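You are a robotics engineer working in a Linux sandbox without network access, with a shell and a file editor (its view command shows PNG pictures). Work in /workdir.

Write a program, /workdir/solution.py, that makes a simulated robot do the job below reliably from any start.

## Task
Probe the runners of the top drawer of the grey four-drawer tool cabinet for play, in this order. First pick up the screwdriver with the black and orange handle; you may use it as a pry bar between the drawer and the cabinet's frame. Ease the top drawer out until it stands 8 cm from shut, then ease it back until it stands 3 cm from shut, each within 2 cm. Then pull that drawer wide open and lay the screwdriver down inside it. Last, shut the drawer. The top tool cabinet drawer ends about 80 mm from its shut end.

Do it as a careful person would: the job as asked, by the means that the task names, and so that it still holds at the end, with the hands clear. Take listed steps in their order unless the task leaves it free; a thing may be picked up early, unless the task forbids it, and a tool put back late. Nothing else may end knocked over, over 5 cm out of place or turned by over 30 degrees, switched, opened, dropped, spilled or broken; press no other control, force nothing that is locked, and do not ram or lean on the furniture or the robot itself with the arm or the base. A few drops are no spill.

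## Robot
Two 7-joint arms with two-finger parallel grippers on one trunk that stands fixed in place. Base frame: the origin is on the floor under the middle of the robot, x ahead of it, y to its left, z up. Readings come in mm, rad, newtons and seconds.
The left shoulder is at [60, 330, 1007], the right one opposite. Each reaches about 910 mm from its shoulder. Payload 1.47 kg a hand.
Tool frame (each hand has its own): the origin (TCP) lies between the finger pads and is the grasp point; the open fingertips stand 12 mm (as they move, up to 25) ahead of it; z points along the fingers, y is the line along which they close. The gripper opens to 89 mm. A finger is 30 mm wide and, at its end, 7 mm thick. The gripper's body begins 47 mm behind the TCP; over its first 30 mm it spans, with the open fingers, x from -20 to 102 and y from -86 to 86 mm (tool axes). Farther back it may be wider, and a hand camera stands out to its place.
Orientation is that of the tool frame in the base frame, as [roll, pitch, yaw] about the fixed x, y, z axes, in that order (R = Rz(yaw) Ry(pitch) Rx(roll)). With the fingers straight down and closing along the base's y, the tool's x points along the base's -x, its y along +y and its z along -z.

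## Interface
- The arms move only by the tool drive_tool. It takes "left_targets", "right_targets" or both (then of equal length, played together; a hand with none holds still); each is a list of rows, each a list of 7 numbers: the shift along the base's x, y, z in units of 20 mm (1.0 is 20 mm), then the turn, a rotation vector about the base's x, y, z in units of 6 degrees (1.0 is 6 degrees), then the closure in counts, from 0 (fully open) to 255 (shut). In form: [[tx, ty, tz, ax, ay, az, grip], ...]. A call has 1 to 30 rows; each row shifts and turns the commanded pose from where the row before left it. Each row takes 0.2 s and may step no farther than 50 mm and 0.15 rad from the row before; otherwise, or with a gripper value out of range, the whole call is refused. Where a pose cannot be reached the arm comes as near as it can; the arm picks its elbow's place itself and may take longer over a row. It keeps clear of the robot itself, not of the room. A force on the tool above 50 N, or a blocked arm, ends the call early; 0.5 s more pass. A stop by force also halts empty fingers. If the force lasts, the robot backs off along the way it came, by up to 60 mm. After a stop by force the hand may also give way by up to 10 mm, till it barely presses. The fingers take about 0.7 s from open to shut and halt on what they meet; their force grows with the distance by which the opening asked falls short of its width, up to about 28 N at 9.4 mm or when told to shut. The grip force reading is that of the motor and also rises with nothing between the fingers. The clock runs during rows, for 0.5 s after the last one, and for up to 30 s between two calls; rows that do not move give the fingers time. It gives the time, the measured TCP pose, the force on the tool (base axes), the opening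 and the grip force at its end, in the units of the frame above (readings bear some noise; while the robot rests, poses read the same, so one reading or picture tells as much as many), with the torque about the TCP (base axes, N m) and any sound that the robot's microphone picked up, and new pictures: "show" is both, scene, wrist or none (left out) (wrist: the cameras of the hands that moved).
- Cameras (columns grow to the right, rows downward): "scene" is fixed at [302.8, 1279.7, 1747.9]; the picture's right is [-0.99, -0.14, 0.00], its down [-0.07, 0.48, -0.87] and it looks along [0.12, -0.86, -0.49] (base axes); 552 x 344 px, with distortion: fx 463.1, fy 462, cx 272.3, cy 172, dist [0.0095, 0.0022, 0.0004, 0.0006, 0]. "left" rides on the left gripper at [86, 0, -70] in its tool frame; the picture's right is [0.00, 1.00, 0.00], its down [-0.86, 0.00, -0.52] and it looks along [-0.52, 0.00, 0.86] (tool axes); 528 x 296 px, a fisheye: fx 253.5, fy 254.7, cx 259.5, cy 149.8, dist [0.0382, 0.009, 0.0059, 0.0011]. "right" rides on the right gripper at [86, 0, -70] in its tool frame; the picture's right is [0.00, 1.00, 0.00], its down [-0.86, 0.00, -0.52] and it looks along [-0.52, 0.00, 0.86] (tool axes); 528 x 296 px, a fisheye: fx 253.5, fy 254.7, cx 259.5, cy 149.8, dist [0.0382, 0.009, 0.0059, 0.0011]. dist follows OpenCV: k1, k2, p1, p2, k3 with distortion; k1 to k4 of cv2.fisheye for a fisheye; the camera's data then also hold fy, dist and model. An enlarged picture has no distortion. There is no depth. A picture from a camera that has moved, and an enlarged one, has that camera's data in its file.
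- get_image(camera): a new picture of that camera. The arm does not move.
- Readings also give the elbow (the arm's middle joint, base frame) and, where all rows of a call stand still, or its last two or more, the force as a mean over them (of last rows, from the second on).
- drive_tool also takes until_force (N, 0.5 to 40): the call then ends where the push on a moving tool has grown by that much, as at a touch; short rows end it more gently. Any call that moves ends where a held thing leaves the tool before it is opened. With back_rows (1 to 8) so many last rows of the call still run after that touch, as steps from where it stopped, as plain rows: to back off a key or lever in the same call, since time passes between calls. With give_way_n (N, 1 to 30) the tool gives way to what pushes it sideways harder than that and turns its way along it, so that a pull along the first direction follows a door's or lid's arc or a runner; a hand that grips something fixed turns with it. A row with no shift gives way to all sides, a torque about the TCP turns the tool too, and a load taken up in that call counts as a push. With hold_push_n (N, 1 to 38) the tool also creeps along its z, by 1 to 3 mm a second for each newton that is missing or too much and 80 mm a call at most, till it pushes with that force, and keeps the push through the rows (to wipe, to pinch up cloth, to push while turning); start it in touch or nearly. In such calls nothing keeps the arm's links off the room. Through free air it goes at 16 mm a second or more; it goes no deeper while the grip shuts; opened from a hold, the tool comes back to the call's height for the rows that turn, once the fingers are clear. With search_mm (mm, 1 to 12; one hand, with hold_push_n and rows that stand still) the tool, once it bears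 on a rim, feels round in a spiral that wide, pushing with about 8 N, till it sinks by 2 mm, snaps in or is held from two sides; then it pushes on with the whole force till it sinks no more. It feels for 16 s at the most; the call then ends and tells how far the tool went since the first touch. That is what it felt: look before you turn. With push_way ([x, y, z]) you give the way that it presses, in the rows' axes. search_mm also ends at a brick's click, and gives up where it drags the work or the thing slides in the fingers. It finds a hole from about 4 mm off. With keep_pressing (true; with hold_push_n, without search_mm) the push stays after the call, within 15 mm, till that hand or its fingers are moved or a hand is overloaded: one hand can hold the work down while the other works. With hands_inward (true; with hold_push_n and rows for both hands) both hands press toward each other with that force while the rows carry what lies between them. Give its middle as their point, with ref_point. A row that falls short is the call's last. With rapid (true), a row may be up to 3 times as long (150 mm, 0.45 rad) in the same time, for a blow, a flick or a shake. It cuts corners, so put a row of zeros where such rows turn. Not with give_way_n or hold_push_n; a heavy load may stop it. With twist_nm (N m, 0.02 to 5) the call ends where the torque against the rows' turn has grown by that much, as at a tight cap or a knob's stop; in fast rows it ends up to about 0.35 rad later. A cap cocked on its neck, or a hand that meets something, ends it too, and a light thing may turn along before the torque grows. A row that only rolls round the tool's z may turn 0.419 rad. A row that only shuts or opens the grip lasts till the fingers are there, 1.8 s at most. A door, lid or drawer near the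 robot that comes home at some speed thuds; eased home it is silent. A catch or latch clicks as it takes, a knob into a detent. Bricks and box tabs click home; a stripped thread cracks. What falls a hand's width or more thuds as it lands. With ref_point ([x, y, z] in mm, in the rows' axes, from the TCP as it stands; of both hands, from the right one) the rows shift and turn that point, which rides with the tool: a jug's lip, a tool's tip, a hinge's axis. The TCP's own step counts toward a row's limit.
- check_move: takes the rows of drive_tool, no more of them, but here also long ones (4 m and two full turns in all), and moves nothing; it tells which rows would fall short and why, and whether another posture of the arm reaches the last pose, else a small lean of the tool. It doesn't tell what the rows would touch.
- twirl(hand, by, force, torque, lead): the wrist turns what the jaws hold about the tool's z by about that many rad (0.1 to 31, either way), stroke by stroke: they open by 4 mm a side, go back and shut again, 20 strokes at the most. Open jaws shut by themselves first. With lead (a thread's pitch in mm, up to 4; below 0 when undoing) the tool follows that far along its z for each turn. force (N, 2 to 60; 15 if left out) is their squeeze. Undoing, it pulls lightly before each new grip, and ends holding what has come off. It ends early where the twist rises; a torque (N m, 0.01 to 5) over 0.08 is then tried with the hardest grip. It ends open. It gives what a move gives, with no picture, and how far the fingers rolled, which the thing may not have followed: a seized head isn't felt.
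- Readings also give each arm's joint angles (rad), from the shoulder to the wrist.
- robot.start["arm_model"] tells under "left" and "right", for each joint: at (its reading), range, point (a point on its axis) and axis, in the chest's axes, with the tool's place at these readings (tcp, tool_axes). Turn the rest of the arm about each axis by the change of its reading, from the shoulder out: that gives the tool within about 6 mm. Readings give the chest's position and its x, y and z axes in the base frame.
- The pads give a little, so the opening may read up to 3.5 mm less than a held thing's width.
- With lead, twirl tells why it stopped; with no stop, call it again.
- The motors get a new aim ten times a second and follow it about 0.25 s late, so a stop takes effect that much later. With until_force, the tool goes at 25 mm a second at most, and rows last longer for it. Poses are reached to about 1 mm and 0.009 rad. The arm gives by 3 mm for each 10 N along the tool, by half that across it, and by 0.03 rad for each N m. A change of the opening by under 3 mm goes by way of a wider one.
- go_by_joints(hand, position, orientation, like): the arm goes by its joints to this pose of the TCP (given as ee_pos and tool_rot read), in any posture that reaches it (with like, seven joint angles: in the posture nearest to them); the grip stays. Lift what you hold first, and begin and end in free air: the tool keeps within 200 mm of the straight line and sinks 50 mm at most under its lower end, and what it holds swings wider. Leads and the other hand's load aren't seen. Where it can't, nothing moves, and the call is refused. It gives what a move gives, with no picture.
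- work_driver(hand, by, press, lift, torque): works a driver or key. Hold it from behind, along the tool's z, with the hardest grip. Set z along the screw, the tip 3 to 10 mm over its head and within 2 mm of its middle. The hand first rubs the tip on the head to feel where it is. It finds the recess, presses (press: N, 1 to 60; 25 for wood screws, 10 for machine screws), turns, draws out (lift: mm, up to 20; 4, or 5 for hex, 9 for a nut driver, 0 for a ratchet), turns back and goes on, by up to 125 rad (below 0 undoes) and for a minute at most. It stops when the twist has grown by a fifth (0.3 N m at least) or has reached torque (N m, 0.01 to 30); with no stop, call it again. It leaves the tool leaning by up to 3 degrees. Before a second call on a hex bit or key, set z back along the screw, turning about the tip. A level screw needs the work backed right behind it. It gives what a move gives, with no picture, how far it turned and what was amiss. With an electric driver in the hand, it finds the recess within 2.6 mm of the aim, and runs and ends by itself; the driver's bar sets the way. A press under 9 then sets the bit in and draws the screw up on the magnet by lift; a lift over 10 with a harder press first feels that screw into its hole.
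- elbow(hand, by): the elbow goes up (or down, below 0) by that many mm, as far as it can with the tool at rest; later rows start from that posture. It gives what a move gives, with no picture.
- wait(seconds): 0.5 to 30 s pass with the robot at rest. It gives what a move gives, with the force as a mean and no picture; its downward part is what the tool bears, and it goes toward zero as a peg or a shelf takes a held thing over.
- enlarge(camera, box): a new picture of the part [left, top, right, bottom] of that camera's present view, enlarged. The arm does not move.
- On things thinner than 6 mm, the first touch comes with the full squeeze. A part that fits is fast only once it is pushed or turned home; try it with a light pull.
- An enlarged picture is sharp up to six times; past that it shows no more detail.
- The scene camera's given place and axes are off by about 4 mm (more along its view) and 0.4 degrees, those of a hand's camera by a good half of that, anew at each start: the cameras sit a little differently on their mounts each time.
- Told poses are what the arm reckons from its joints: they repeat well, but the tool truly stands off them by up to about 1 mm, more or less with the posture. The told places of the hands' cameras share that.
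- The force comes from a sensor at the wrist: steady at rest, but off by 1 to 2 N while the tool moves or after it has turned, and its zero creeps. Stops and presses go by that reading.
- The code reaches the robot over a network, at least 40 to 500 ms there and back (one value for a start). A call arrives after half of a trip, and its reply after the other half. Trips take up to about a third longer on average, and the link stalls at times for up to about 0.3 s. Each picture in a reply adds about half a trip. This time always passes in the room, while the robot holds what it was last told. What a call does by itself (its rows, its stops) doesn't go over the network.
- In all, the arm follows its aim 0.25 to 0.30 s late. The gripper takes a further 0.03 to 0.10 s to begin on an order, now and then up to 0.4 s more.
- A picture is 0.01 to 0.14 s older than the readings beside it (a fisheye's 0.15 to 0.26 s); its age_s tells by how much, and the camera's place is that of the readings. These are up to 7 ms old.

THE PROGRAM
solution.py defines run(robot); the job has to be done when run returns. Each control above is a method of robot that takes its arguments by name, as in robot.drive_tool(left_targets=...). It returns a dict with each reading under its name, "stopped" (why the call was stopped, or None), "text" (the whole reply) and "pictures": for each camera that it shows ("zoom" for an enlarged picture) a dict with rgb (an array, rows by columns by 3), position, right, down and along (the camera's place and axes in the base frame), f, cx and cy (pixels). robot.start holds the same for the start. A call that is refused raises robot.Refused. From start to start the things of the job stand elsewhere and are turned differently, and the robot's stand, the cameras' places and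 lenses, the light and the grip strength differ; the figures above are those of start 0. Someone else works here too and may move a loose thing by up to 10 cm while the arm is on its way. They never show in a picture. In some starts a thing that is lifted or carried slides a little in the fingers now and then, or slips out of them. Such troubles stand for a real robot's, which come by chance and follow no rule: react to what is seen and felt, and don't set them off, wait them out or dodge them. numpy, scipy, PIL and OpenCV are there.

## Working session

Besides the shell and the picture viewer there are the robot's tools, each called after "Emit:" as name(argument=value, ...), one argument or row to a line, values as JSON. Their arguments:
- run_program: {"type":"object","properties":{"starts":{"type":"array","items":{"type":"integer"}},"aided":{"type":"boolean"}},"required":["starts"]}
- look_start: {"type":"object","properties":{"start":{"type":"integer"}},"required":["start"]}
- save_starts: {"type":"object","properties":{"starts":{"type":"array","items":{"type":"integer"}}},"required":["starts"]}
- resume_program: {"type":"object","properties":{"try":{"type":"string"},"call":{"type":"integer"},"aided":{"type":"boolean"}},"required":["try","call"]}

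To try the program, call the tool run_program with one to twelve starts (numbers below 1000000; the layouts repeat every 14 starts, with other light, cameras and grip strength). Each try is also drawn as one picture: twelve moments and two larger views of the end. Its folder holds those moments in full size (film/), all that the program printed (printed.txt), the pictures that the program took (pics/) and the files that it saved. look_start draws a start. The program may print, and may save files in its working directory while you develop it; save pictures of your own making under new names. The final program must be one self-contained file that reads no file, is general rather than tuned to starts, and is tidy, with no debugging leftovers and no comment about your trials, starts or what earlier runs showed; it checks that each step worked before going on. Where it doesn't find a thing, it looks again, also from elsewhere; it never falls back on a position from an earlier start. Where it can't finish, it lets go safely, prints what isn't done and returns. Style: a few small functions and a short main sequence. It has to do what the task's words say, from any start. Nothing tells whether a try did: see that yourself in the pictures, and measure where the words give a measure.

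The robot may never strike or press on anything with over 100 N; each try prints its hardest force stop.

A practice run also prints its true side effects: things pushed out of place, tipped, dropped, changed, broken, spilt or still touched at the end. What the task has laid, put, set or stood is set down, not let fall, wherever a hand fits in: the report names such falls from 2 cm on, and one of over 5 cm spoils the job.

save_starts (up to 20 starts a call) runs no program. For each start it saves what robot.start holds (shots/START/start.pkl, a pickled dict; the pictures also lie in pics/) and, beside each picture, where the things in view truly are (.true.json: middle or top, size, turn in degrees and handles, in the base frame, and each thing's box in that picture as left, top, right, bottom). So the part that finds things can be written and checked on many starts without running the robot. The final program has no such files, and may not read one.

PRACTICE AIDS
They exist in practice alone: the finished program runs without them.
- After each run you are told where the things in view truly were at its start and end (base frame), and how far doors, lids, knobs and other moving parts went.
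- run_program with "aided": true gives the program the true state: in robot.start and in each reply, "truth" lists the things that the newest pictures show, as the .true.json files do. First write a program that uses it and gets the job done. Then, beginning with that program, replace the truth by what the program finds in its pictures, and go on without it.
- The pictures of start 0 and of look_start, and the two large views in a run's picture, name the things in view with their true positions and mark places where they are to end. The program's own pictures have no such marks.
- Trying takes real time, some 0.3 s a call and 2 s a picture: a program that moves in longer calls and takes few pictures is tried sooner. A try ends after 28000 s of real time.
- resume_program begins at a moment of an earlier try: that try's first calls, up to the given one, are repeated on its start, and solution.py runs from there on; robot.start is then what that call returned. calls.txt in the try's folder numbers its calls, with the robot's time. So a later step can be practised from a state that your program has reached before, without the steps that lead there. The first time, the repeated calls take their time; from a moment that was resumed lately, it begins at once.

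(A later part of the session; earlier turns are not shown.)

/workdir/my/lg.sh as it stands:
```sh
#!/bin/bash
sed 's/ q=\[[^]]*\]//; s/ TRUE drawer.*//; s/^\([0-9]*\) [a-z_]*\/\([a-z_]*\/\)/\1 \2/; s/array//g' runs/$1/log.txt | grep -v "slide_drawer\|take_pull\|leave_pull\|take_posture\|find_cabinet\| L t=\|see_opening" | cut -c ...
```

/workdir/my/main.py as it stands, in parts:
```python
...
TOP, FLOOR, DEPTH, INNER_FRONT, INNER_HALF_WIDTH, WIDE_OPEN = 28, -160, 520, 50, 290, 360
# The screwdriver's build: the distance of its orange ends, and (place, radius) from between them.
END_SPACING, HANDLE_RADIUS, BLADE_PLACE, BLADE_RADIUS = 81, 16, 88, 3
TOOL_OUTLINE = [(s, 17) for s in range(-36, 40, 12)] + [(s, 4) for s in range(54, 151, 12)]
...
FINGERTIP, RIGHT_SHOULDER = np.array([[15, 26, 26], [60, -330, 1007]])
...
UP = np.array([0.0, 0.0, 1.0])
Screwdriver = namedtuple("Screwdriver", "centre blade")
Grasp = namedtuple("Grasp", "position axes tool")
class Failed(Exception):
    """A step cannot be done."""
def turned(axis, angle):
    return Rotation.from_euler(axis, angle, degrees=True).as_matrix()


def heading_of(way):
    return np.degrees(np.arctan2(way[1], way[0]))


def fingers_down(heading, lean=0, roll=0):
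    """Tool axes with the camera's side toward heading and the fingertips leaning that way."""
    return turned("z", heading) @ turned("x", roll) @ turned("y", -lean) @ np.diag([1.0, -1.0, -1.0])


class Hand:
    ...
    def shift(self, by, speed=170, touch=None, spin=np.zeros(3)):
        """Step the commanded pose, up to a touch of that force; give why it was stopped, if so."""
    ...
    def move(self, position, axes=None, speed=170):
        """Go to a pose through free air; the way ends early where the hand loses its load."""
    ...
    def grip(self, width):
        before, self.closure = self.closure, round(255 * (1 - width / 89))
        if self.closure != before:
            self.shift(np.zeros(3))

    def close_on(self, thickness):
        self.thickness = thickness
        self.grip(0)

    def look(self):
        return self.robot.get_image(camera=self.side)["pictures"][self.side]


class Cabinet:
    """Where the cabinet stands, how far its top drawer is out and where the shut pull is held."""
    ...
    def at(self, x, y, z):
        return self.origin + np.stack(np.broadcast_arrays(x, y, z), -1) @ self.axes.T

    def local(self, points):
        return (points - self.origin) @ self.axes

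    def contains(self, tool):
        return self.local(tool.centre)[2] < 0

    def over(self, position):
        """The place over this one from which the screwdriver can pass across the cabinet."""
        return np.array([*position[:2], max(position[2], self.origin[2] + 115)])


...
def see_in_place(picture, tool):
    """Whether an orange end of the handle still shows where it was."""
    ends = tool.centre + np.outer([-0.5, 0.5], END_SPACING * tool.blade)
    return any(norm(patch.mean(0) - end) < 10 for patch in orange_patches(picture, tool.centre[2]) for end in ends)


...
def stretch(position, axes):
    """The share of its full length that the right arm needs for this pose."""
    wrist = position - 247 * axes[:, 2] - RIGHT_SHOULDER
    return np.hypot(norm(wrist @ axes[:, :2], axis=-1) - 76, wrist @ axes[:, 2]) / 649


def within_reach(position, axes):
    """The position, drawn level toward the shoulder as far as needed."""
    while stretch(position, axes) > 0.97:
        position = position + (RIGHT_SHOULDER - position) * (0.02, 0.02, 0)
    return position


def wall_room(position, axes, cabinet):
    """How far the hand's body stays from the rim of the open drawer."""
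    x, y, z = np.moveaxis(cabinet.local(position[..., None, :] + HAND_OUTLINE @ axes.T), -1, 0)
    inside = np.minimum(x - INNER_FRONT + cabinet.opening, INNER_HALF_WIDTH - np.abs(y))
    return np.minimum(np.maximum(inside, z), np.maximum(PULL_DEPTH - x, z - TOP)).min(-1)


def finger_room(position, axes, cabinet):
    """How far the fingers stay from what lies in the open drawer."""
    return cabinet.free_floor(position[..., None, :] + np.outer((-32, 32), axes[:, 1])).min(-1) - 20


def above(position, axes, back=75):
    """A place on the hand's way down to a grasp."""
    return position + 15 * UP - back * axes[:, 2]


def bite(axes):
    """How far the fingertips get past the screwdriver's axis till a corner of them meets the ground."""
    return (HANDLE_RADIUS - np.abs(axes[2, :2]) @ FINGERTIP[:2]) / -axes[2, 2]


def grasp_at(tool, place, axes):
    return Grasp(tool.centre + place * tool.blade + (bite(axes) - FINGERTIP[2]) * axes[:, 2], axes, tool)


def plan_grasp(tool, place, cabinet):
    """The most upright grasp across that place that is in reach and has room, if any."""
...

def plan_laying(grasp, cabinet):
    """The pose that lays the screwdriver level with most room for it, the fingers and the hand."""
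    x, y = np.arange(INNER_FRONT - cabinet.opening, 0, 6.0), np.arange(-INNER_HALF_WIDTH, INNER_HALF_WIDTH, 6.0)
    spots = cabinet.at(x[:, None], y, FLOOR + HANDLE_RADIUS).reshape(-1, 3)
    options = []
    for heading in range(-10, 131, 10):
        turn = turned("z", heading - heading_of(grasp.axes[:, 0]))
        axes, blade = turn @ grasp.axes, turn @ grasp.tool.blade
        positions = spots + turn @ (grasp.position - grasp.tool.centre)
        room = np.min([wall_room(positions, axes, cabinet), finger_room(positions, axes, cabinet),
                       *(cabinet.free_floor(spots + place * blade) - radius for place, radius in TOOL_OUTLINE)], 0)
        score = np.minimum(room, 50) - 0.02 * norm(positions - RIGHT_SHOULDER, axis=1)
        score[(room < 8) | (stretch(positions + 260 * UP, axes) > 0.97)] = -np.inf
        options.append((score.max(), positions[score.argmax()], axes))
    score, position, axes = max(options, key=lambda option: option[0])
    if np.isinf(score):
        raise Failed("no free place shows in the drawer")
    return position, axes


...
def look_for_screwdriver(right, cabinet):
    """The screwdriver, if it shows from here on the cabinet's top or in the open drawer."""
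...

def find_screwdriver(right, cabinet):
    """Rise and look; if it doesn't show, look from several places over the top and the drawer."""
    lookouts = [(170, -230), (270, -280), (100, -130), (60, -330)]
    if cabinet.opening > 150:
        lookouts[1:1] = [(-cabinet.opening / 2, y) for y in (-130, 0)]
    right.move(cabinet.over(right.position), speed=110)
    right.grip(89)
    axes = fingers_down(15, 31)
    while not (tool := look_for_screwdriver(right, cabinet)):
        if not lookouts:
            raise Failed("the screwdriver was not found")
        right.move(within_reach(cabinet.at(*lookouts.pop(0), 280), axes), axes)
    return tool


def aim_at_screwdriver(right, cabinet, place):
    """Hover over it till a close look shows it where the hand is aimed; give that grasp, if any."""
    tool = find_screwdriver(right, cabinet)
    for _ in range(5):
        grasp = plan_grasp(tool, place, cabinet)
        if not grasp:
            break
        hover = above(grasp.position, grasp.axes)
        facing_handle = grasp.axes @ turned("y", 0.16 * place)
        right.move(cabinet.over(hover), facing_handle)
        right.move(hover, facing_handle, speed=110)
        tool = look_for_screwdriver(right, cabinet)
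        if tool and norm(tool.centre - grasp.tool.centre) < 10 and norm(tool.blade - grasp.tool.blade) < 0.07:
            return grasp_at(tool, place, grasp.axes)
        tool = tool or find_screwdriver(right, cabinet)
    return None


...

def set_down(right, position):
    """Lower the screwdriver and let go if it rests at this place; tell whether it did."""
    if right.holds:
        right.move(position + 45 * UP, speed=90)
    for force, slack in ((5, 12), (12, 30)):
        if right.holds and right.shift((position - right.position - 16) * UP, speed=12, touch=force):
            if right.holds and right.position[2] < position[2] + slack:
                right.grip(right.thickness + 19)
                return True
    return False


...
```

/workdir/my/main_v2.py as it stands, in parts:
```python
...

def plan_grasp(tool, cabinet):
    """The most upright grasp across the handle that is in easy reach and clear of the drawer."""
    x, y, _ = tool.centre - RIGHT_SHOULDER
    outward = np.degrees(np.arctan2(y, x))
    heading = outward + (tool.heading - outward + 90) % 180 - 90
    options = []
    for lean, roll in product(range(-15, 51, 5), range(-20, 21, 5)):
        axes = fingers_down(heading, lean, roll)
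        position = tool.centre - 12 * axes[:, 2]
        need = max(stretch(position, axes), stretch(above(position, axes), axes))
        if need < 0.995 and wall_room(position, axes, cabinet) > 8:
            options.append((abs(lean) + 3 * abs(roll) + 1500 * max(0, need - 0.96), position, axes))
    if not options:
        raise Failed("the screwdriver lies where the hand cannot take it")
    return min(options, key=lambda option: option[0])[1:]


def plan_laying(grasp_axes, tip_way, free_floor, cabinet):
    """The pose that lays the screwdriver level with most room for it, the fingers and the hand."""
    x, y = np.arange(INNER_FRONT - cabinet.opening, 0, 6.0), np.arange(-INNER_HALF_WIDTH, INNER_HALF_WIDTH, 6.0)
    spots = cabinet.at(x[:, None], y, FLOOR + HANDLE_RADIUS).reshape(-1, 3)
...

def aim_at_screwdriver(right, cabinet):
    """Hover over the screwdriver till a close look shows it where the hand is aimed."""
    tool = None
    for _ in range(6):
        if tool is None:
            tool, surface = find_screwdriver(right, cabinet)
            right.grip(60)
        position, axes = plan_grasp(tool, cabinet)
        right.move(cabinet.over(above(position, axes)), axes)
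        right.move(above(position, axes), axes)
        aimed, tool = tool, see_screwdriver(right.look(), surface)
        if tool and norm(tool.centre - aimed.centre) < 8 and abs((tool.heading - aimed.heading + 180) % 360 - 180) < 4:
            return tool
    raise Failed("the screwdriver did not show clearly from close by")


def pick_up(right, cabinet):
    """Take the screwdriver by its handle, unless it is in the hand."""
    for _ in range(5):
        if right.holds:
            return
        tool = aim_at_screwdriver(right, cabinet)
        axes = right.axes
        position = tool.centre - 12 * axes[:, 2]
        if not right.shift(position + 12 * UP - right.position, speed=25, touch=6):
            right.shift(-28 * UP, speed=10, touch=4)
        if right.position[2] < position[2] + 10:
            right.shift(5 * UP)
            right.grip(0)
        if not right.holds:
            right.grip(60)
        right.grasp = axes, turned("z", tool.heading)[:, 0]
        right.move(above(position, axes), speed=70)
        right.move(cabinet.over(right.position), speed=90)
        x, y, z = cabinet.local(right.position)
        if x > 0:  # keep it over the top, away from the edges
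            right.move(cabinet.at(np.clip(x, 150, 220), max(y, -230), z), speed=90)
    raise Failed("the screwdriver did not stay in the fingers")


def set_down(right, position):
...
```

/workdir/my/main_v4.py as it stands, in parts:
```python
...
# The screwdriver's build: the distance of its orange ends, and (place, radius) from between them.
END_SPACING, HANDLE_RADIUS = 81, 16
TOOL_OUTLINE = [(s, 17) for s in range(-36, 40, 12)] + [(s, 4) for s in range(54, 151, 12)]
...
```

View /workdir/my/m.png

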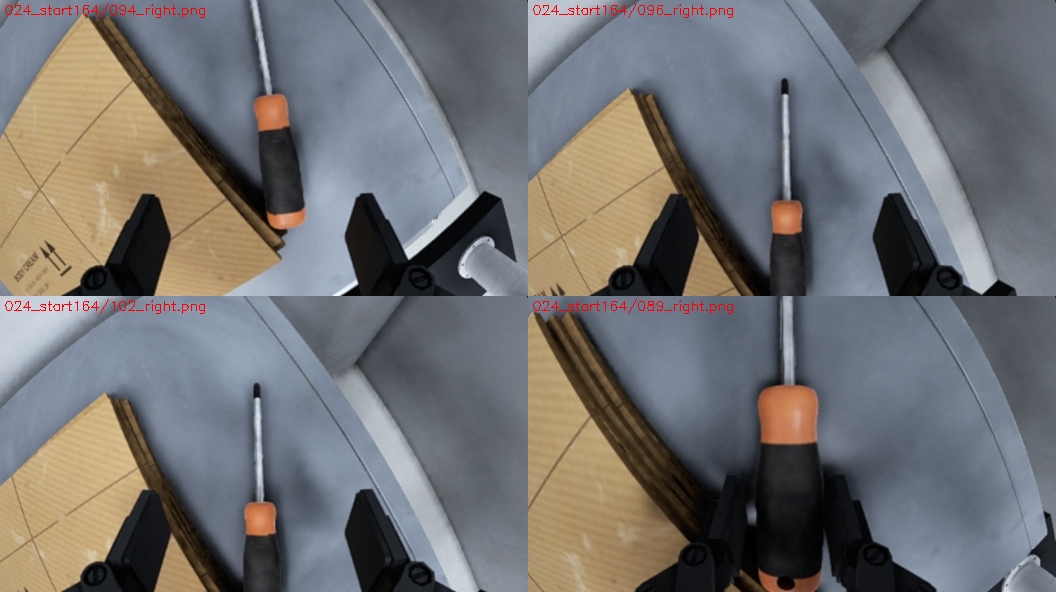

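```bash
cd /workdir && cat > my/t15.py <<'E'
exec(open('my/main.py').read())
cab=Cabinet(np.array([476,200,942.]),0)
for y in (-30,-67,-140,-220):
  out=[]
  for lean in (30,40,45,50,55,60,70):
    best=0
    for x in range(700,1000,2):
        c=np.array([x,y,986.]); h=8
        axes=fingers_down(h,lean)
        p=c+12*UP-26*axes[:,2]+15*abs(axes[2,0])*UP
        if max(stretch(p,axes),stretch(cab.over(above(p,axes)),axes))<0.99: best=x
    out.append((lean,best))
  g=max(x for x in range(700,1000,2) if plan_grasp(Screwdriver(np.array([x,y,986.]),turned('z',188)[:,0]),0,cab))
  print(y,'grasp',g,'rake tip',out)
E
python my/t15.py; grep -l "BLADE\|w=.*/[4-8]\.[0-9] " runs/*/log.txt | head -20
python - <<'E'
import glob,re,numpy as np
# how the other person moved the screwdriver in aided runs
for f in sorted(glob.glob('/workdir/runs/*/log.txt')):
    pts=[]
    for l in open(f):
        if 'close_on' in l and ' R ' in l: break
        m=re.search(r'TRUE tool \[([^\]]*)\] yaw (\S+)',l)
        if m:
            try: pts.append([float(v) for v in m.group(1).split(',')]+[float(m.group(2))])
            except: pass
    if pts:
        a,b=np.array(pts[0]),np.array(pts[-1])
        if np.linalg.norm((a-b)[:2])>15: print(f.split('/')[-2],a[[0,1,3]],(b-a)[[0,1,3]])
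E
```

```text
-30 grasp 880 rake tip [(30, 810), (40, 856), (45, 874), (50, 892), (55, 906), (60, 918), (70, 932)]
-67 grasp 894 rake tip [(30, 826), (40, 870), (45, 890), (50, 906), (55, 920), (60, 930), (70, 944)]
-140 grasp 914 rake tip [(30, 850), (40, 892), (45, 912), (50, 928), (55, 940), (60, 952), (70, 964)]
-220 grasp 928 rake tip [(30, 866), (40, 908), (45, 926), (50, 942), (55, 954), (60, 964), (70, 976)]
runs/010_start0/log.txt
runs/011_start13/log.txt
runs/011_start5/log.txt
runs/013_start42/log.txt
runs/018_start107/log.txt
runs/018_start125/log.txt
runs/018_start126/log.txt
runs/019_start125/log.txt
runs/019_start126/log.txt
010_start0 [ 773.  -82. -164.] [-40.  26.  15.]
010_start11 [ 654. -172.  -15.] [ 68. 150.  95.]
011_start0 [ 827.  -66. -164.] [-133.  427.   76.]
011_start1 [ 706. -124.  -34.] [-25.  53.  33.]
011_start10 [ 737. -227.    4.] [-72. 158.  -4.]
011_start13 [ 812. -142.  178.] [-381.  505. -306.]
011_start2 [732. -87.  -4.] [-61.  60.   3.]
011_start4 [ 681. -109.  160.] [  68.  106. -300.]
011_start5 [698. -75. -13.] [-34. 108.  92.]
011_start6 [ 584. -224.   71.] [ 73. 137.   9.]
011_start7 [ 573. -130.   77.] [ 82. 146.   3.]
011_start8 [ 689. -176.    6.] [-33. 161.  -6.]
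011_start9 [ 744. -213.  172.] [ -10.  474. -330.]
013_start28 [ 827.  -66. -164.] [63. -5.  1.]
013_start42 [ 827.  -66. -164.] [84. 19. -1.]
017_start41 [ 812. -142.  178.] [-41.  32.  -2.]
023_start165 [ 599. -157.  -15.] [ 74. -19.   1.]
```

```bash
cd /workdir && cp my/main.py my/main_v7.py && python - <<'E'
s=open('my/main.py').read()
def between(a,b): return s[s.index(a):s.index(b)]
s=s.replace("END_SPACING, HANDLE_RADIUS, BLADE_PLACE, BLADE_RADIUS = 81, 16, 88, 3","END_SPACING, HANDLE_RADIUS = 81, 16")
s=s.replace(between('def grasp_at(','def plan_laying('),'''def plan_grasp(tool, cabinet):
    """The most upright and central grasp across the handle that is in reach and has room."""
    outward = heading_of(tool.centre - RIGHT_SHOULDER)
    heading = outward + (heading_of(tool.blade) - outward + 90) % 180 - 90
    options = []
    for place, lean, roll in product((0, -18, 18, 36), range(-15, 46, 5), range(-30, 31, 5)):
        axes = fingers_down(heading, lean, roll)
        position = tool.centre + place * tool.blade + (bite(axes) - FINGERTIP[2]) * axes[:, 2]
        need = max(stretch(position, axes), stretch(cabinet.over(above(position, axes)), axes))
        if need > 0.99 or bite(axes) < 3:
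            continue
        if cabinet.contains(tool) and (wall_room(position, axes, cabinet) < 8
                                       or finger_room(position, axes, cabinet) < -12):
            continue
        cost = abs(place) + abs(lean) + 3 * abs(roll) + 1000 * max(0, need - 0.96)
        options.append((cost, Grasp(position, axes, tool)))
    return min(options, key=lambda option: option[0])[1] if options else None


''')
s=s.replace(between('def aim_at_screwdriver(','def set_down('),'''def aim_at_screwdriver(right, cabinet):
    """Hover over it till a close look shows it where the hand is aimed; give that grasp, if any."""
    tool = find_screwdriver(right, cabinet)
    for _ in range(5):
        grasp = plan_grasp(tool, cabinet)
        if not grasp:
            break
        hover = above(grasp.position, grasp.axes)
        right.move(cabinet.over(hover), grasp.axes)
        right.move(hover, speed=110)
        tool = look_for_screwdriver(right, cabinet)
        if tool and norm(tool.centre - grasp.tool.centre) < 10 and norm(tool.blade - grasp.tool.blade) < 0.07:
            return Grasp(grasp.position + tool.centre - grasp.tool.centre, grasp.axes, tool)
        tool = tool or find_screwdriver(right, cabinet)
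    return None


def touch_down(right, grasp, width):
    right.grip(width)
    right.shift((grasp.position - right.position - 10) * UP, speed=10, touch=4)


def reach_down(right, grasp):
    """Feel down with the fingers wide, then close by the handle; tell whether it still lies there."""
    hover, halfway, close = (above(grasp.position, grasp.axes, back) for back in (75, 30, 0))
    right.grip(60)
    right.move(hover, grasp.axes)
    if right.shift(halfway - right.position, speed=25, touch=6) or not see_in_place(right.look(), grasp.tool):
        return False
    right.shift(close - right.position, speed=18, touch=6)
    for width in (60, 40):
        touch_down(right, grasp, width)
        right.shift(width ** 2 / 800 * UP)  # the fingers reach farther as they close
    return see_in_place(right.look(), grasp.tool)


def drag_clear(right, grasp, cabinet):
    """With the fingertips on the handle's back, drag it sideways from what lies on the top."""
    side = np.cross(UP, grasp.tool.blade)
    outward = np.sign(side @ (grasp.tool.centre - cabinet.at(DEPTH / 2, 0, 0)))
    touch_down(right, grasp, 22)
    right.shift(35 * outward * side, speed=20, touch=15)


def try_grasp(right, grasp, cabinet):
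    """Close on the handle if the fingers get down beside it, or else make room for them; then rise."""
    if reach_down(right, grasp):
        if right.position[2] < grasp.position[2] + 15 or cabinet.contains(grasp.tool):
            right.close_on(2 * HANDLE_RADIUS)
            right.grasp = grasp._replace(position=right.position)
        else:
            drag_clear(right, grasp, cabinet)
    right.move(above(right.position, grasp.axes, 65), speed=70)
    right.move(cabinet.over(right.position), speed=90)


def pick_up(right, cabinet):
    """Take the screwdriver, unless it is in the hand, and keep it away from the top's edges."""
    for tries_left in range(7, -1, -1):
        if right.holds:
            return
        if right.closure == 255:
            print("The screwdriver slipped out of the fingers.")
        if not tries_left or not (grasp := aim_at_screwdriver(right, cabinet)):
            continue
        try_grasp(right, grasp, cabinet)
        x, y, z = cabinet.local(right.position)
        if right.holds and x > 0:
            right.move(within_reach(cabinet.at(np.clip(x, 140, 220), max(y, -230), z), right.axes), speed=90)
    raise Failed("the screwdriver could not be taken")


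''')
open('my/main.py','w').write(s)
E
cat > my/inject3.py <<'E'

_pick = pick_up
_did = []
def pick_up(right, cabinet):
    _pick(right, cabinet)
    if not _did:
        _did.append(1)
        rng = np.random.default_rng(int(abs(right.position[0]) * 1000 + abs(right.position[1]) * 10))
        turn = turned("z", -heading_of(right.axes[:, 0]))
        axes = turn @ right.axes
        blade = turn @ right.grasp.tool.blade
        p = within_reach(cabinet.at(rng.uniform(170, 300), -222, 115), axes)
        right.move(p, axes, speed=90)
        right.move(np.array([*p[:2], right.grasp.position[2] + 1]), speed=40)
        right.grip(50)
        right.shift(40 * UP, speed=40)
        right.grip(22)
        right.shift(-30 * UP, speed=10, touch=4)
        right.shift(np.array([0, cabinet.at(0, -184, 0)[1] - right.position[1], 0]), speed=15, touch=12)
        right.move(above(right.position, axes, 65), speed=40)
        print('INJECTED at', cabinet.local(right.position))
        _pick(right, cabinet)
        raise Failed('test over')
E
cat my/main.py my/inject3.py my/debug.py > solution.py
```

```text
(no output)
```

Emit:
run_program(
  starts=[163,164,167,169,172,173],
  aided=true,
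)

```text
start 163: the program ran to its end; ended at 93 s after 57 calls; force stops 0; side effects: none; picture: runs/025_start163/film.png
truly, at the start (base frame, mm): cross screwdriver middle [688.0, -205.0, 985.0], turned 172.0 degrees; top tool cabinet drawer middle [628.0, 100.0, 840.0], slid to 0.0 (shut 0.0, open 375.0); flat carton blank middle [730.0, 108.0, 997.0], turned -91.0 degrees; flat carton blank middle [733.0, 106.0, 991.0], turned -88.0 degrees; flat carton blank middle [730.0, 104.0, 985.0], turned -90.0 degrees; flat carton blank middle [733.0, 102.0, 979.0], turned -92.0 degrees; flat carton blank middle [730.0, 100.0, 973.0], turned -89.0 degrees
truly, at the end (base frame, mm): cross screwdriver middle [649.0, -100.0, 982.0], turned 179.0 degrees; top tool cabinet drawer middle [628.0, 100.0, 840.0], slid to 0.0 (shut 0.0, open 375.0); flat carton blank middle [730.0, 108.0, 997.0], turned -91.0 degrees; flat carton blank middle [733.0, 106.0, 991.0], turned -88.0 degrees; flat carton blank middle [730.0, 104.0, 985.0], turned -90.0 degrees; flat carton blank middle [733.0, 102.0, 979.0], turned -92.0 degrees; flat carton blank middle [730.0, 100.0, 973.0], turned -89.0 degrees
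truly, parts that move: top tool cabinet drawer slides from 0 (shut) to 375 (open) mm: 0 at the start, 0 to 0 on the way, 0 at the end; second tool cabinet drawer slides from 0 (shut) to 375 (open) mm: 0 at the start, 0 to 0 on the way, 0 at the end
INJECTED at [ 226.7 -181.6  158.5]
Stopped: test over. Not done: pick up the screwdriver; ease the drawer out to 8 cm; ease it back to 3 cm; pull it wide open; lay the screwdriver in it; shut it.

start 164: the program ran to its end; ended at 46 s after 32 calls; force stops 0; side effects: screwdriver is still touched; picture: runs/025_start164/film.png
truly, at the start (base frame, mm): cross screwdriver middle [793.0, -223.0, 985.0], turned 4.0 degrees; top tool cabinet drawer middle [628.0, 100.0, 840.0], slid to 0.0 (shut 0.0, open 375.0); flat carton blank middle [730.0, 108.0, 997.0], turned -91.0 degrees
truly, at the end (base frame, mm): cross screwdriver middle [787.0, -137.0, 989.0], turned -1.0 degrees; top tool cabinet drawer middle [628.0, 100.0, 840.0], slid to 0.0 (shut 0.0, open 375.0); flat carton blank middle [730.0, 100.0, 973.0], turned -89.0 degrees; flat carton blank middle [733.0, 102.0, 979.0], turned -92.0 degrees; flat carton blank middle [730.0, 104.0, 985.0], turned -90.0 degrees; flat carton blank middle [733.0, 106.0, 991.0], turned -88.0 degrees; flat carton blank middle [730.0, 108.0, 997.0], turned -91.0 degrees; second tool cabinet drawer middle [628.0, 100.0, 661.0], slid to 0.0 (shut 0.0, open 375.0)
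truly, parts that move: top tool cabinet drawer slides from 0 (shut) to 375 (open) mm: 0 at the start, 0 to 0 on the way, 0 at the end; second tool cabinet drawer slides from 0 (shut) to 375 (open) mm: 0 at the start, 0 to 0 on the way, 0 at the end
Stopped: the right hand did not get to [ 725. -132. 1001.]. Not done: pick up the screwdriver; ease the drawer out to 8 cm; ease it back to 3 cm; pull it wide open; lay the screwdriver in it; shut it.

start 167: the program ran to its end; ended at 100 s after 56 calls; force stops 0; side effects: none; picture: runs/025_start167/film.png
truly, at the start (base frame, mm): cross screwdriver middle [756.0, -140.0, 985.0], turned 178.0 degrees; top tool cabinet drawer middle [628.0, 150.0, 840.0], slid to 0.0 (shut 0.0, open 375.0)
truly, at the end (base frame, mm): cross screwdriver middle [647.0, -43.0, 982.0], turned -177.0 degrees; top tool cabinet drawer middle [628.0, 150.0, 840.0], slid to 0.0 (shut 0.0, open 375.0); flat carton blank middle [730.0, 159.0, 997.0], turned -91.0 degrees; flat carton blank middle [733.0, 157.0, 991.0], turned -88.0 degrees; flat carton blank middle [730.0, 154.0, 985.0], turned -90.0 degrees; flat carton blank middle [733.0, 152.0, 979.0], turned -92.0 degrees; flat carton blank middle [730.0, 150.0, 973.0], turned -89.0 degrees
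truly, parts that move: top tool cabinet drawer slides from 0 (shut) to 375 (open) mm: 0 at the start, 0 to 0 on the way, 0 at the end; second tool cabinet drawer slides from 0 (shut) to 375 (open) mm: 0 at the start, 0 to 0 on the way, 0 at the end
INJECTED at [ 212.7 -182.9  149. ]
Stopped: test over. Not done: pick up the screwdriver; ease the drawer out to 8 cm; ease it back to 3 cm; pull it wide open; lay the screwdriver in it; shut it.

start 169: the program ran to its end; ended at 77 s after 53 calls; force stops 0; side effects: none; picture: runs/025_start169/film.png
truly, at the start (base frame, mm): cross screwdriver middle [753.0, -155.0, 985.0], turned -34.0 degrees; top tool cabinet drawer middle [628.0, 100.0, 840.0], slid to 0.0 (shut 0.0, open 375.0)
truly, at the end (base frame, mm): cross screwdriver middle [744.0, -104.0, 982.0], turned 4.0 degrees; top tool cabinet drawer middle [628.0, 100.0, 840.0], slid to 0.0 (shut 0.0, open 375.0); flat carton blank middle [730.0, 108.0, 997.0], turned -91.0 degrees; flat carton blank middle [733.0, 106.0, 991.0], turned -88.0 degrees; flat carton blank middle [730.0, 104.0, 985.0], turned -90.0 degrees; flat carton blank middle [733.0, 102.0, 979.0], turned -92.0 degrees; flat carton blank middle [730.0, 100.0, 973.0], turned -89.0 degrees
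truly, parts that move: top tool cabinet drawer slides from 0 (shut) to 375 (open) mm: 0 at the start, 0 to 0 on the way, 0 at the end; second tool cabinet drawer slides from 0 (shut) to 375 (open) mm: 0 at the start, 0 to 0 on the way, 0 at the end
The screwdriver slipped out of the fingers.
Stopped: the right hand did not get to [ 679.  -86. 1104.]. Not done: pick up the screwdriver; ease the drawer out to 8 cm; ease it back to 3 cm; pull it wide open; lay the screwdriver in it; shut it.

start 172: the program ran to its end; ended at 63 s after 36 calls; force stops 0; side effects: none; picture: runs/025_start172/film.png
truly, at the start (base frame, mm): cross screwdriver middle [628.0, -90.0, 985.0], turned 160.0 degrees; top tool cabinet drawer middle [678.0, 150.0, 840.0], slid to 0.0 (shut 0.0, open 375.0)
truly, at the end (base frame, mm): cross screwdriver middle [649.0, -85.0, 982.0], turned 179.0 degrees; top tool cabinet drawer middle [678.0, 150.0, 840.0], slid to 0.0 (shut 0.0, open 375.0); flat carton blank middle [780.0, 158.0, 997.0], turned -91.0 degrees; flat carton blank middle [780.0, 154.0, 985.0], turned -90.0 degrees; flat carton blank middle [780.0, 150.0, 973.0], turned -89.0 degrees; flat carton blank middle [783.0, 156.0, 991.0], turned -88.0 degrees; flat carton blank middle [783.0, 152.0, 979.0], turned -92.0 degrees; second tool cabinet drawer middle [678.0, 150.0, 661.0], slid to 0.0 (shut 0.0, open 375.0)
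truly, parts that move: top tool cabinet drawer slides from 0 (shut) to 375 (open) mm: 0 at the start, 0 to 0 on the way, 0 at the end; second tool cabinet drawer slides from 0 (shut) to 375 (open) mm: 0 at the start, 0 to 0 on the way, 0 at the end
Stopped: the right hand did not get to [ 686.  -29. 1100.]. Not done: pick up the screwdriver; ease the drawer out to 8 cm; ease it back to 3 cm; pull it wide open; lay the screwdriver in it; shut it.

start 173: the program ran to its end; ended at 86 s after 55 calls; force stops 0; side effects: none; picture: runs/025_start173/film.png
truly, at the start (base frame, mm): cross screwdriver middle [753.0, -88.0, 985.0], turned -13.0 degrees; top tool cabinet drawer middle [628.0, 200.0, 840.0], slid to 0.0 (shut 0.0, open 375.0)
truly, at the end (base frame, mm): cross screwdriver middle [688.0, -26.0, 985.0], turned -22.0 degrees; top tool cabinet drawer middle [628.0, 200.0, 840.0], slid to 0.0 (shut 0.0, open 375.0); flat carton blank middle [733.0, 202.0, 979.0], turned -92.0 degrees; flat carton blank middle [730.0, 200.0, 973.0], turned -89.0 degrees; flat carton blank middle [733.0, 214.0, 997.0], turned -91.0 degrees; flat carton blank middle [732.0, 208.0, 985.0], turned -90.0 degrees; flat carton blank middle [736.0, 212.0, 991.0], turned -88.0 degrees
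truly, parts that move: top tool cabinet drawer slides from 0 (shut) to 375 (open) mm: 0 at the start, 0 to 0 on the way, 0 at the end; second tool cabinet drawer slides from 0 (shut) to 375 (open) mm: 0 at the start, 0 to 0 on the way, 0 at the end
INJECTED at [ 163.3 -182.4  163.5]
Stopped: test over. Not done: pick up the screwdriver; ease the drawer out to 8 cm; ease it back to 3 cm; pull it wide open; lay the screwdriver in it; shut it.
```

```bash
cd /workdir && for s in 164 169 172; do echo == $s; tail -5 runs/025_start$s/log.txt | sed 's/ q=\[[^]]*\]//' | cut -c1-330; done; for s in 163 167 173; do echo == $s; my/lg.sh 025_start$s | grep -v "plan_grasp\|/grip\|aim_at.*move" | cut -c1-140 | tail -27; done
```

```text
== 164
28 pick_up/try_grasp/move R t=40.1 p=[712.9, -225.9, 1076.5] F=[0.4, -0.2, -0.8] w=88.9/34.1
29 pick_up/pick_up/move R t=41.9 p=[695.9, -127.2, 1077.7] F=[0.1, 0.2, -0.5] w=88.9/34.1
30 job/pick_up/move R t=43.1 p=[725.9, -131.2, 1051.2] F=[-0.3, 0.1, 0.0] w=88.9/19.2
31 job/pick_up/move R t=44.2 p=[725.4, -131.3, 1044.2] F=[-0.4, 0.4, -0.3] w=88.9/0.0 STOP stopped in row 3 (right hand): the held thing left the tool; the commanded pose is now the measured one
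32 job/pick_up/move R t=46.0 p=[722.8, -130.1, 1030.8] F=[-14.6, -2.3, 31.1] w=88.9/0.0
== 169
49 job/pick_up R t=66.9 p=[683.9, -130.5, 1037.6] F=[-0.2, -0.1, 0.0] w=88.8/49.6
50 job/pick_up/grip R t=67.9 p=[684.1, -130.6, 1038.8] F=[-0.1, 0.2, 0.1] w=88.8/21.6
51 job/pick_up R t=70.8 p=[683.9, -130.9, 1022.8] F=[0.2, -0.2, 0.7] w=88.8/21.6 STOP touch
52 job/pick_up R t=74.6 p=[684.5, -85.5, 1024.4] F=[1.2, 1.0, 3.0] w=88.8/22.1
53 job/pick_up/move R t=76.8 p=[678.4, -85.7, 1080.1] F=[-0.1, 0.2, 0.0] w=88.8/21.6 [right hand out of reach, approached as far as the arm can: row 8 (row 8: the arm is stretched; short by 7.0 mm and 0.0 rad)]
== 172
32 job/pick_up R t=49.8 p=[697.4, -112.9, 1039.6] F=[0.1, 0.1, 0.2] w=88.8/50.3
33 job/pick_up/grip R t=51.1 p=[697.4, -112.9, 1039.7] F=[-0.2, 0.0, 0.2] w=88.8/22.6
34 job/pick_up R t=54.4 p=[697.4, -112.9, 1021.0] F=[-0.4, -0.2, 0.3] w=88.8/22.6 STOP touch
35 job/pick_up R t=60.9 p=[697.3, -29.0, 1021.1] F=[0.1, -0.6, 0.3] w=88.8/21.8
36 job/pick_up/move R t=62.8 p=[689.4, -29.6, 1059.8] F=[0.1, 0.0, -0.1] w=88.8/22.6 [right hand out of reach, approached as far as the arm can: row 6 (row 6: the arm is stretched; short by 9.0 mm and 0.0 rad)]
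== 163
   = see_in_place True
28 try_grasp/move R t=42.9 p=[719.1, -208.2, 1076.8] F=[0.1, 0.0, -1.1] w=88.8/33.6
29 pick_up/move R t=44.8 p=[697.2, -128.0, 1077.0] F=[0.1, 0.1, -0.6] w=88.8/33.6
30 pick_up/move R t=45.8 p=[722.3, -128.6, 1055.9] F=[0.3, 0.1, -0.5] w=88.8/33.6
31 pick_up/move R t=47.9 p=[721.3, -129.0, 1001.1] F=[-0.1, -0.2, -0.6] w=88.8/33.6
33 job/pick_up R t=51.0 p=[720.8, -128.6, 1041.4] F=[0.1, 0.1, -0.1] w=88.8/49.6
35 job/pick_up R t=55.6 p=[720.9, -128.9, 1021.9] F=[-0.5, -0.5, 0.4] w=88.8/21.6 STOP touch
36 job/pick_up R t=59.7 p=[719.7, -78.6, 1024.6] F=[-2.8, 0.4, 3.7] w=88.8/22.1
37 pick_up/move R t=62.5 p=[704.8, -79.5, 1099.5] F=[0.2, 0.0, 0.0] w=88.8/21.6
39 look_for_screwdriver/look R TRUE tool [730.0, -100.0, 986.0] yaw -180.0 tilt 101 cz 982.0
   = see_screwdriver (([ 725.3, -101.1,  985. ]), -177.0)
41 look_for_screwdriver/look R TRUE tool [730.0, -100.0, 986.0] yaw -180.0 tilt 101 cz 982.0
   = see_screwdriver (([ 725.2, -101. ,  985. ]), -176.6)
43 try_grasp/reach_down R t=70.4 p=[714.0, -101.4, 1041.5] F=[-0.1, 0.1, 0.1] w=88.8/60.4
44 reach_down/look R TRUE tool [730.0, -100.0, 986.0] yaw -180.0 tilt 101 cz 982.0
   = see_in_place True
45 try_grasp/reach_down R t=73.7 p=[721.5, -101.3, 1013.4] F=[0.1, 0.2, 0.8] w=88.8/60.4
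46 reach_down/touch_down R t=75.1 p=[721.5, -101.4, 1013.3] F=[-0.2, -0.3, 1.2] w=88.8/60.4 STOP touch
47 try_grasp/reach_down R t=76.0 p=[721.2, -101.2, 1017.5] F=[0.1, -0.1, -0.1] w=88.8/60.4
49 reach_down/touch_down R t=80.4 p=[722.1, -101.1, 997.4] F=[-0.1, -0.4, 0.7] w=88.8/40.4 STOP touch
50 try_grasp/reach_down R t=81.3 p=[721.7, -100.7, 999.4] F=[0.2, 0.0, -0.2] w=88.8/40.4
51 reach_down/look R TRUE tool [730.0, -100.0, 986.0] yaw -180.0 tilt 101 cz 982.0
   = see_in_place True
53 try_grasp/move R t=85.1 p=[705.1, -101.6, 1077.2] F=[-0.1, -0.1, -1.0] w=88.8/29.5
54 pick_up/move R t=86.0 p=[698.4, -102.1, 1077.5] F=[0.4, -0.2, -1.2] w=88.8/29.5
55 let_go R t=90.4 p=[697.9, -101.1, 999.8] F=[-0.2, 0.0, 0.3] w=88.8/29.5 STOP touch
57 let_go R t=92.8 p=[697.9, -101.7, 1097.8] F=[0.1, 0.0, -0.7] w=88.8/49.6
== 167
26 reach_down/look R TRUE tool [812.0, -142.0, 985.0] yaw 178.0 tilt 0 cz 985.0
   = see_in_place True
28 try_grasp/move R t=46.9 p=[767.8, -140.1, 1070.9] F=[0.0, 0.2, -0.9] w=88.8/33.6
29 pick_up/move R t=49.1 p=[691.1, -75.2, 1071.2] F=[-0.1, -0.1, -0.5] w=88.8/33.6
30 pick_up/move R t=50.4 p=[715.5, -67.0, 1060.4] F=[-0.1, 0.4, -0.4] w=88.8/33.6
31 pick_up/move R t=52.8 p=[715.5, -67.3, 1000.2] F=[0.0, 0.3, -0.4] w=88.8/33.6
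33 job/pick_up R t=56.0 p=[715.6, -67.5, 1040.7] F=[-0.1, 0.1, 0.1] w=88.8/49.6
35 job/pick_up R t=60.9 p=[715.3, -66.9, 1023.0] F=[0.1, 0.0, 1.1] w=88.8/22.0 STOP touch
36 job/pick_up R t=64.3 p=[713.8, -25.3, 1027.2] F=[-1.0, 0.8, 3.7] w=88.8/22.4
37 pick_up/move R t=67.2 p=[683.1, -27.9, 1094.0] F=[0.2, -0.2, -0.5] w=88.8/22.0
39 look_for_screwdriver/look R TRUE tool [726.0, -38.0, 986.0] yaw -177.0 tilt 101 cz 982.0
   = see_screwdriver (([721.9, -37.6, 989. ]), -173.7)
41 look_for_screwdriver/look R TRUE tool [726.0, -38.0, 986.0] yaw -177.0 tilt 101 cz 982.0
   = see_screwdriver (([721.1, -38.1, 989. ]), -173.7)
43 try_grasp/reach_down R t=75.9 p=[706.3, -38.8, 1045.9] F=[-0.2, 0.2, 0.4] w=88.8/59.6
44 reach_down/look R TRUE tool [726.0, -38.0, 986.0] yaw -177.0 tilt 101 cz 982.0
   = see_in_place True
45 try_grasp/reach_down R t=79.8 p=[714.8, -39.6, 1024.1] F=[0.5, 0.6, 0.8] w=88.8/59.6 STOP touch
46 reach_down/touch_down R t=81.4 p=[714.3, -39.8, 1024.2] F=[-0.2, 0.0, 1.0] w=88.8/59.6 STOP touch
47 try_grasp/reach_down R t=82.4 p=[713.9, -39.6, 1027.7] F=[0.1, 0.0, 0.2] w=88.8/59.6
49 reach_down/touch_down R t=86.5 p=[714.0, -39.6, 1015.1] F=[0.1, -0.1, 0.8] w=88.8/39.6 STOP touch
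50 try_grasp/reach_down R t=87.5 p=[714.0, -39.7, 1017.1] F=[0.0, 0.0, 0.2] w=88.8/39.6
51 reach_down/look R TRUE tool [726.0, -38.0, 986.0] yaw -177.0 tilt 101 cz 982.0
   = see_in_place True
53 try_grasp/move R t=91.8 p=[691.9, -42.0, 1092.2] F=[0.0, 0.1, -1.4] w=88.8/26.0
54 let_go R t=96.2 p=[692.4, -42.0, 1017.5] F=[-0.2, -0.1, 0.2] w=88.8/26.0 STOP touch
56 let_go R t=99.6 p=[692.3, -41.1, 1116.5] F=[-0.1, 0.0, 0.0] w=88.8/50.4
== 173
25 reach_down/look R TRUE tool [698.0, -75.0, 985.0] yaw -13.0 tilt 0 cz 985.0
   = see_in_place True
27 try_grasp/move R t=39.0 p=[677.9, -68.8, 1077.1] F=[0.1, 0.3, -0.9] w=88.9/34.1
28 pick_up/move R t=40.1 p=[665.6, -38.6, 1077.0] F=[0.5, 0.4, -0.6] w=88.9/34.1
29 pick_up/move R t=41.1 p=[651.6, -25.6, 1054.0] F=[0.1, -0.2, -0.9] w=88.9/34.1
30 pick_up/move R t=43.2 p=[650.4, -24.7, 1000.3] F=[0.0, 0.0, -0.6] w=88.9/34.1
32 job/pick_up R t=46.2 p=[650.7, -24.8, 1040.5] F=[0.3, 0.0, 0.3] w=88.9/49.9
34 job/pick_up R t=50.4 p=[650.5, -24.7, 1024.9] F=[0.4, -0.1, 0.6] w=88.9/22.1 STOP touch
35 job/pick_up R t=54.0 p=[653.0, 12.6, 1032.0] F=[3.2, -2.1, 8.9] w=88.9/22.4
36 pick_up/move R t=56.7 p=[633.4, 15.0, 1102.5] F=[-0.1, -0.3, 0.1] w=88.9/22.1
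38 look_for_screwdriver/look R TRUE tool [661.0, -3.0, 987.0] yaw -20.0 tilt 43 cz 986.0
   = see_screwdriver (([660.3,  -2.2, 983. ]), -22.6)
40 look_for_screwdriver/look R TRUE tool [661.0, -3.0, 987.0] yaw -20.0 tilt 43 cz 986.0
   = see_screwdriver (([661.1,  -0.7, 983. ]), -23.7)
42 try_grasp/reach_down R t=64.7 p=[647.2, 4.8, 1039.8] F=[0.1, 0.0, -0.1] w=88.9/60.1
43 reach_down/look R TRUE tool [661.0, -3.0, 987.0] yaw -20.0 tilt 43 cz 986.0
   = see_in_place True
44 try_grasp/reach_down R t=67.8 p=[655.5, 3.3, 1017.6] F=[-1.3, 0.1, 5.3] w=88.9/60.3
45 reach_down/touch_down R t=69.4 p=[656.0, 1.6, 1017.5] F=[-0.4, -0.5, 2.4] w=88.9/60.1 STOP touch
46 try_grasp/reach_down R t=70.2 p=[655.9, 1.8, 1020.5] F=[0.1, 0.3, 0.4] w=88.9/60.1
48 reach_down/touch_down R t=75.0 p=[656.0, 1.7, 998.0] F=[0.2, 0.2, 0.9] w=88.9/39.5 STOP touch
49 try_grasp/reach_down R t=75.9 p=[656.0, 1.7, 999.9] F=[0.1, 0.1, 0.3] w=88.9/40.0
50 reach_down/look R TRUE tool [661.0, -3.0, 987.0] yaw -20.0 tilt 43 cz 986.0
   = see_in_place True
52 try_grasp/move R t=79.5 p=[635.7, 9.8, 1075.7] F=[0.0, 0.2, -0.9] w=88.9/34.3
53 let_go R t=83.2 p=[635.7, 9.7, 1010.5] F=[-0.2, -0.4, 0.4] w=88.9/34.3 STOP touch
55 let_go R t=85.6 p=[635.2, 9.7, 1109.8] F=[0.0, -0.3, 0.0] w=88.9/49.9
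```

```bash
cd /workdir && python - <<'E'
import glob,re,numpy as np
zs={}
for f in sorted(glob.glob('runs/0[12]*/log.txt')):
    for l in open(f):
        m=re.search(r'see_cabinet \(array\(\[([^\]]*)\]',l)
        if m: zs[f.split('start')[1]]=float(m.group(1).split(',')[2])
z=np.array(list(zs.values()))
print(len(z),z.mean(),z.std(),np.sort(z)[:6],np.sort(z)[-6:])
d=[]
for f in sorted(glob.glob('runs/02[2-5]*/log.txt')):
    plan=None
    for l in open(f):
        m=re.search(r'plan_grasp \(array\(\[([^\]]*)\]\), array\(\[([^\]]*)\]',l)
        if m: plan=float(m.group(1).split(',')[2]); ang=m.group(2)
        m=re.search(r'close_on/grip R .* p=\[([^\]]*)\].* w=\S+/(\S+)',l)
        if m and plan: d.append((round(float(m.group(1).split(',')[2])-plan,1),float(m.group(2)),ang.replace(' ',''),f.split('/')[1]))
d.sort(); print(len(d)); print(d[:4]); print(*d[-12:],sep='\n'); print(sorted(x[1] for x in d))
E
```

```text
90 938.5 2.2323380867004294 [933. 935. 935. 935. 936. 936.] [942. 942. 942. 945. 946. 947.]
71
[(-3.6, 33.6, '-20.9,0.,-15.', '022_start158'), (-3.2, 33.6, '-3.9,0.,-30.', '024_start167'), (-3.0, 33.6, '16.1,0.,-15.', '024_start167'), (-2.7, 33.6, '-4.,0.,-30.', '025_start167')]
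(6.3, 30.1, '75.1,0.,0.', '023_start174')
(6.4, 33.3, '74.5,0.,0.', '022_start161')
(6.5, 34.0, '-47.9,10.,-0.', '023_start171')
(6.6, 34.0, '80.3,0.,0.', '023_start171')
(6.7, 33.5, '104.2,0.,0.', '023_start171')
(6.7, 34.3, '4.5,0.,-15.', '024_start164')
(6.8, 34.3, '4.5,0.,-15.', '025_start164')
(6.9, 33.5, '-38.6,0.,-20.', '024_start164')
(7.1, 33.7, '-4.9,0.,-20.', '022_start156')
(7.8, 34.0, '-4.8,-0.,-20.', '023_start170')
(7.9, 34.0, '-16.7,0.,0.', '023_start170')
(14.7, 26.0, '6.3,0.,-20.', '025_start167')
[0.0, 26.0, 29.5, 30.1, 30.1, 31.6, 33.1, 33.2, 33.2, 33.3, 33.3, 33.3, 33.3, 33.5, 33.5, 33.5, 33.5, 33.6, 33.6, 33.6, 33.6, 33.6, 33.6, 33.6, 33.6, 33.6, 33.6, 33.6, 33.6, 33.6, 33.6, 33.6, 33.6, 33.6, 33.6, 33.6, 33.6, 33.6, 33.6, 33.7, 33.7, 33.7, 33.7, 33.7, 33.7, 33.8, 33.9, 33.9, 33.9, 33.9, 33.9, 34.0, 34.0, 34.0, 34.0, 34.0, 34.0, 34.0, 34.0, 34.1, 34.1, 34.1, 34.1, 34.3, 34.3, 34.3, 34.3, 34.3, 34.4, 34.4, 35.1]
```

```bash
cd /workdir && python - <<'E'
s=open('my/main.py').read()
def between(a,b): return s[s.index(a):s.index(b)]
s=s.replace(between('def find_screwdriver(','def touch_down('),'''def go_to_lookout(right, cabinet, x, y):
    axes = fingers_down(15, 31)
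    right.move(cabinet.over(right.position), speed=110)
    right.move(within_reach(cabinet.at(x, y, 280), axes), axes)


def find_screwdriver(right, cabinet):
    """Rise and look; if it doesn't show, look from several places over the top and the drawer."""
    lookouts = [(170, -230), (270, -280), (100, -130), (60, -330)]
    if cabinet.opening > 150:
        lookouts[1:1] = [(-cabinet.opening / 2, y) for y in (-130, 0)]
    right.move(cabinet.over(right.position), speed=110)
    right.grip(89)
    while not (tool := look_for_screwdriver(right, cabinet)):
        if not lookouts:
            raise Failed("the screwdriver was not found")
        go_to_lookout(right, cabinet, *lookouts.pop(0))
    return tool


def aim_at_screwdriver(right, cabinet):
    """Hover over it till a close look shows it where the hand is aimed, and give that grasp."""
    tool = None
    for _ in range(7):
        tool = tool or find_screwdriver(right, cabinet)
        if grasp := plan_grasp(tool, cabinet):
            hover = above(grasp.position, grasp.axes)
            right.move(cabinet.over(hover), grasp.axes)
            right.move(hover, grasp.axes, speed=110)
        else:
            go_to_lookout(right, cabinet, *cabinet.local(tool.centre)[:2])
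        before, tool = tool, look_for_screwdriver(right, cabinet)
        if grasp and tool and norm(tool.centre - before.centre) < 10 and norm(tool.blade - before.blade) < 0.07:
            return Grasp(grasp.position + tool.centre - before.centre, grasp.axes, tool)
    raise Failed("the hand cannot get at the screwdriver")


''')
s=s.replace(between('def try_grasp(','def set_down('),'''def try_grasp(right, cabinet):
    """Close on the handle if the fingers get down beside it, or else make room for them; then rise."""
    grasp = aim_at_screwdriver(right, cabinet)
    if reach_down(right, grasp):
        if right.position[2] > grasp.position[2] + 13 and not cabinet.contains(grasp.tool):
            roll_clear(right, grasp, cabinet)
        elif right.close_on(2 * HANDLE_RADIUS):
            right.grasp = grasp._replace(position=right.position)
        else:
            right.grip(50)
    right.move(above(right.position, grasp.axes, 65), speed=70)
    right.move(cabinet.over(right.position), speed=90)


def pick_up(right, cabinet):
    """Take the screwdriver, unless it is in the hand, and keep it away from the top's edges."""
    tries = 0
    while not right.holds:
        if right.closure == 255:
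            print("The screwdriver slipped out of the fingers.")
        if (tries := tries + 1) > 7:
            raise Failed("the screwdriver could not be taken")
        try_grasp(right, cabinet)
        x, y, z = cabinet.local(right.position)
        if right.holds and x > 0:
            right.move(within_reach(cabinet.at(np.clip(x, 140, 220), max(y, -230), z), right.axes), speed=90)


''')
s=s.replace('''def drag_clear(right, grasp, cabinet):
    """With the fingertips on the handle's back, drag it sideways from what lies on the top."""''','''def roll_clear(right, grasp, cabinet):
    """With the fingertips on the handle's back, roll it away from what lies amid the top."""''')
s=s.replace('''        self.thickness = thickness
        self.grip(0)
''','''        self.thickness = thickness
        self.grip(0)
        return self.holds
''')
open('my/main.py','w').write(s)
E
cat > my/t16.py <<'E'
import time
exec(open('my/main.py').read())
for ox,oy in ((476,200),(526,100),(526,150)):
  cab=Cabinet(np.array([ox,oy,940.]),0)
  print(ox,oy)
  for y in (-150,-200,-260,-320):
    row=[]
    for x in range(200,460,40):
        n=0
        for h in range(0,360,30):
            t=time.time(); g=plan_grasp(Screwdriver(cab.at(x,y,44),turned('z',h)[:,0]),cab); dt=time.time()-t
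            n+=g is not None
        row.append(n)
    print(y,row,round(dt,2))
E
python my/t16.py
```

```text
476 200
-150 [12, 12, 12, 6, 6, 1, 0] 0.06
-200 [12, 12, 12, 12, 6, 4, 0] 0.05
-260 [12, 12, 12, 12, 10, 5, 2] 0.05
-320 [12, 12, 12, 12, 12, 7, 4] 0.05
526 100
-150 [12, 12, 12, 7, 4, 1, 0] 0.06
-200 [12, 12, 12, 12, 4, 2, 0] 0.06
-260 [12, 12, 12, 12, 6, 4, 0] 0.05
-320 [12, 12, 12, 12, 6, 4, 0] 0.05
526 150
-150 [12, 12, 10, 6, 3, 0, 0] 0.06
-200 [12, 12, 12, 7, 4, 1, 0] 0.06
-260 [12, 12, 12, 12, 4, 2, 0] 0.05
-320 [12, 12, 12, 12, 6, 4, 0] 0.05
```

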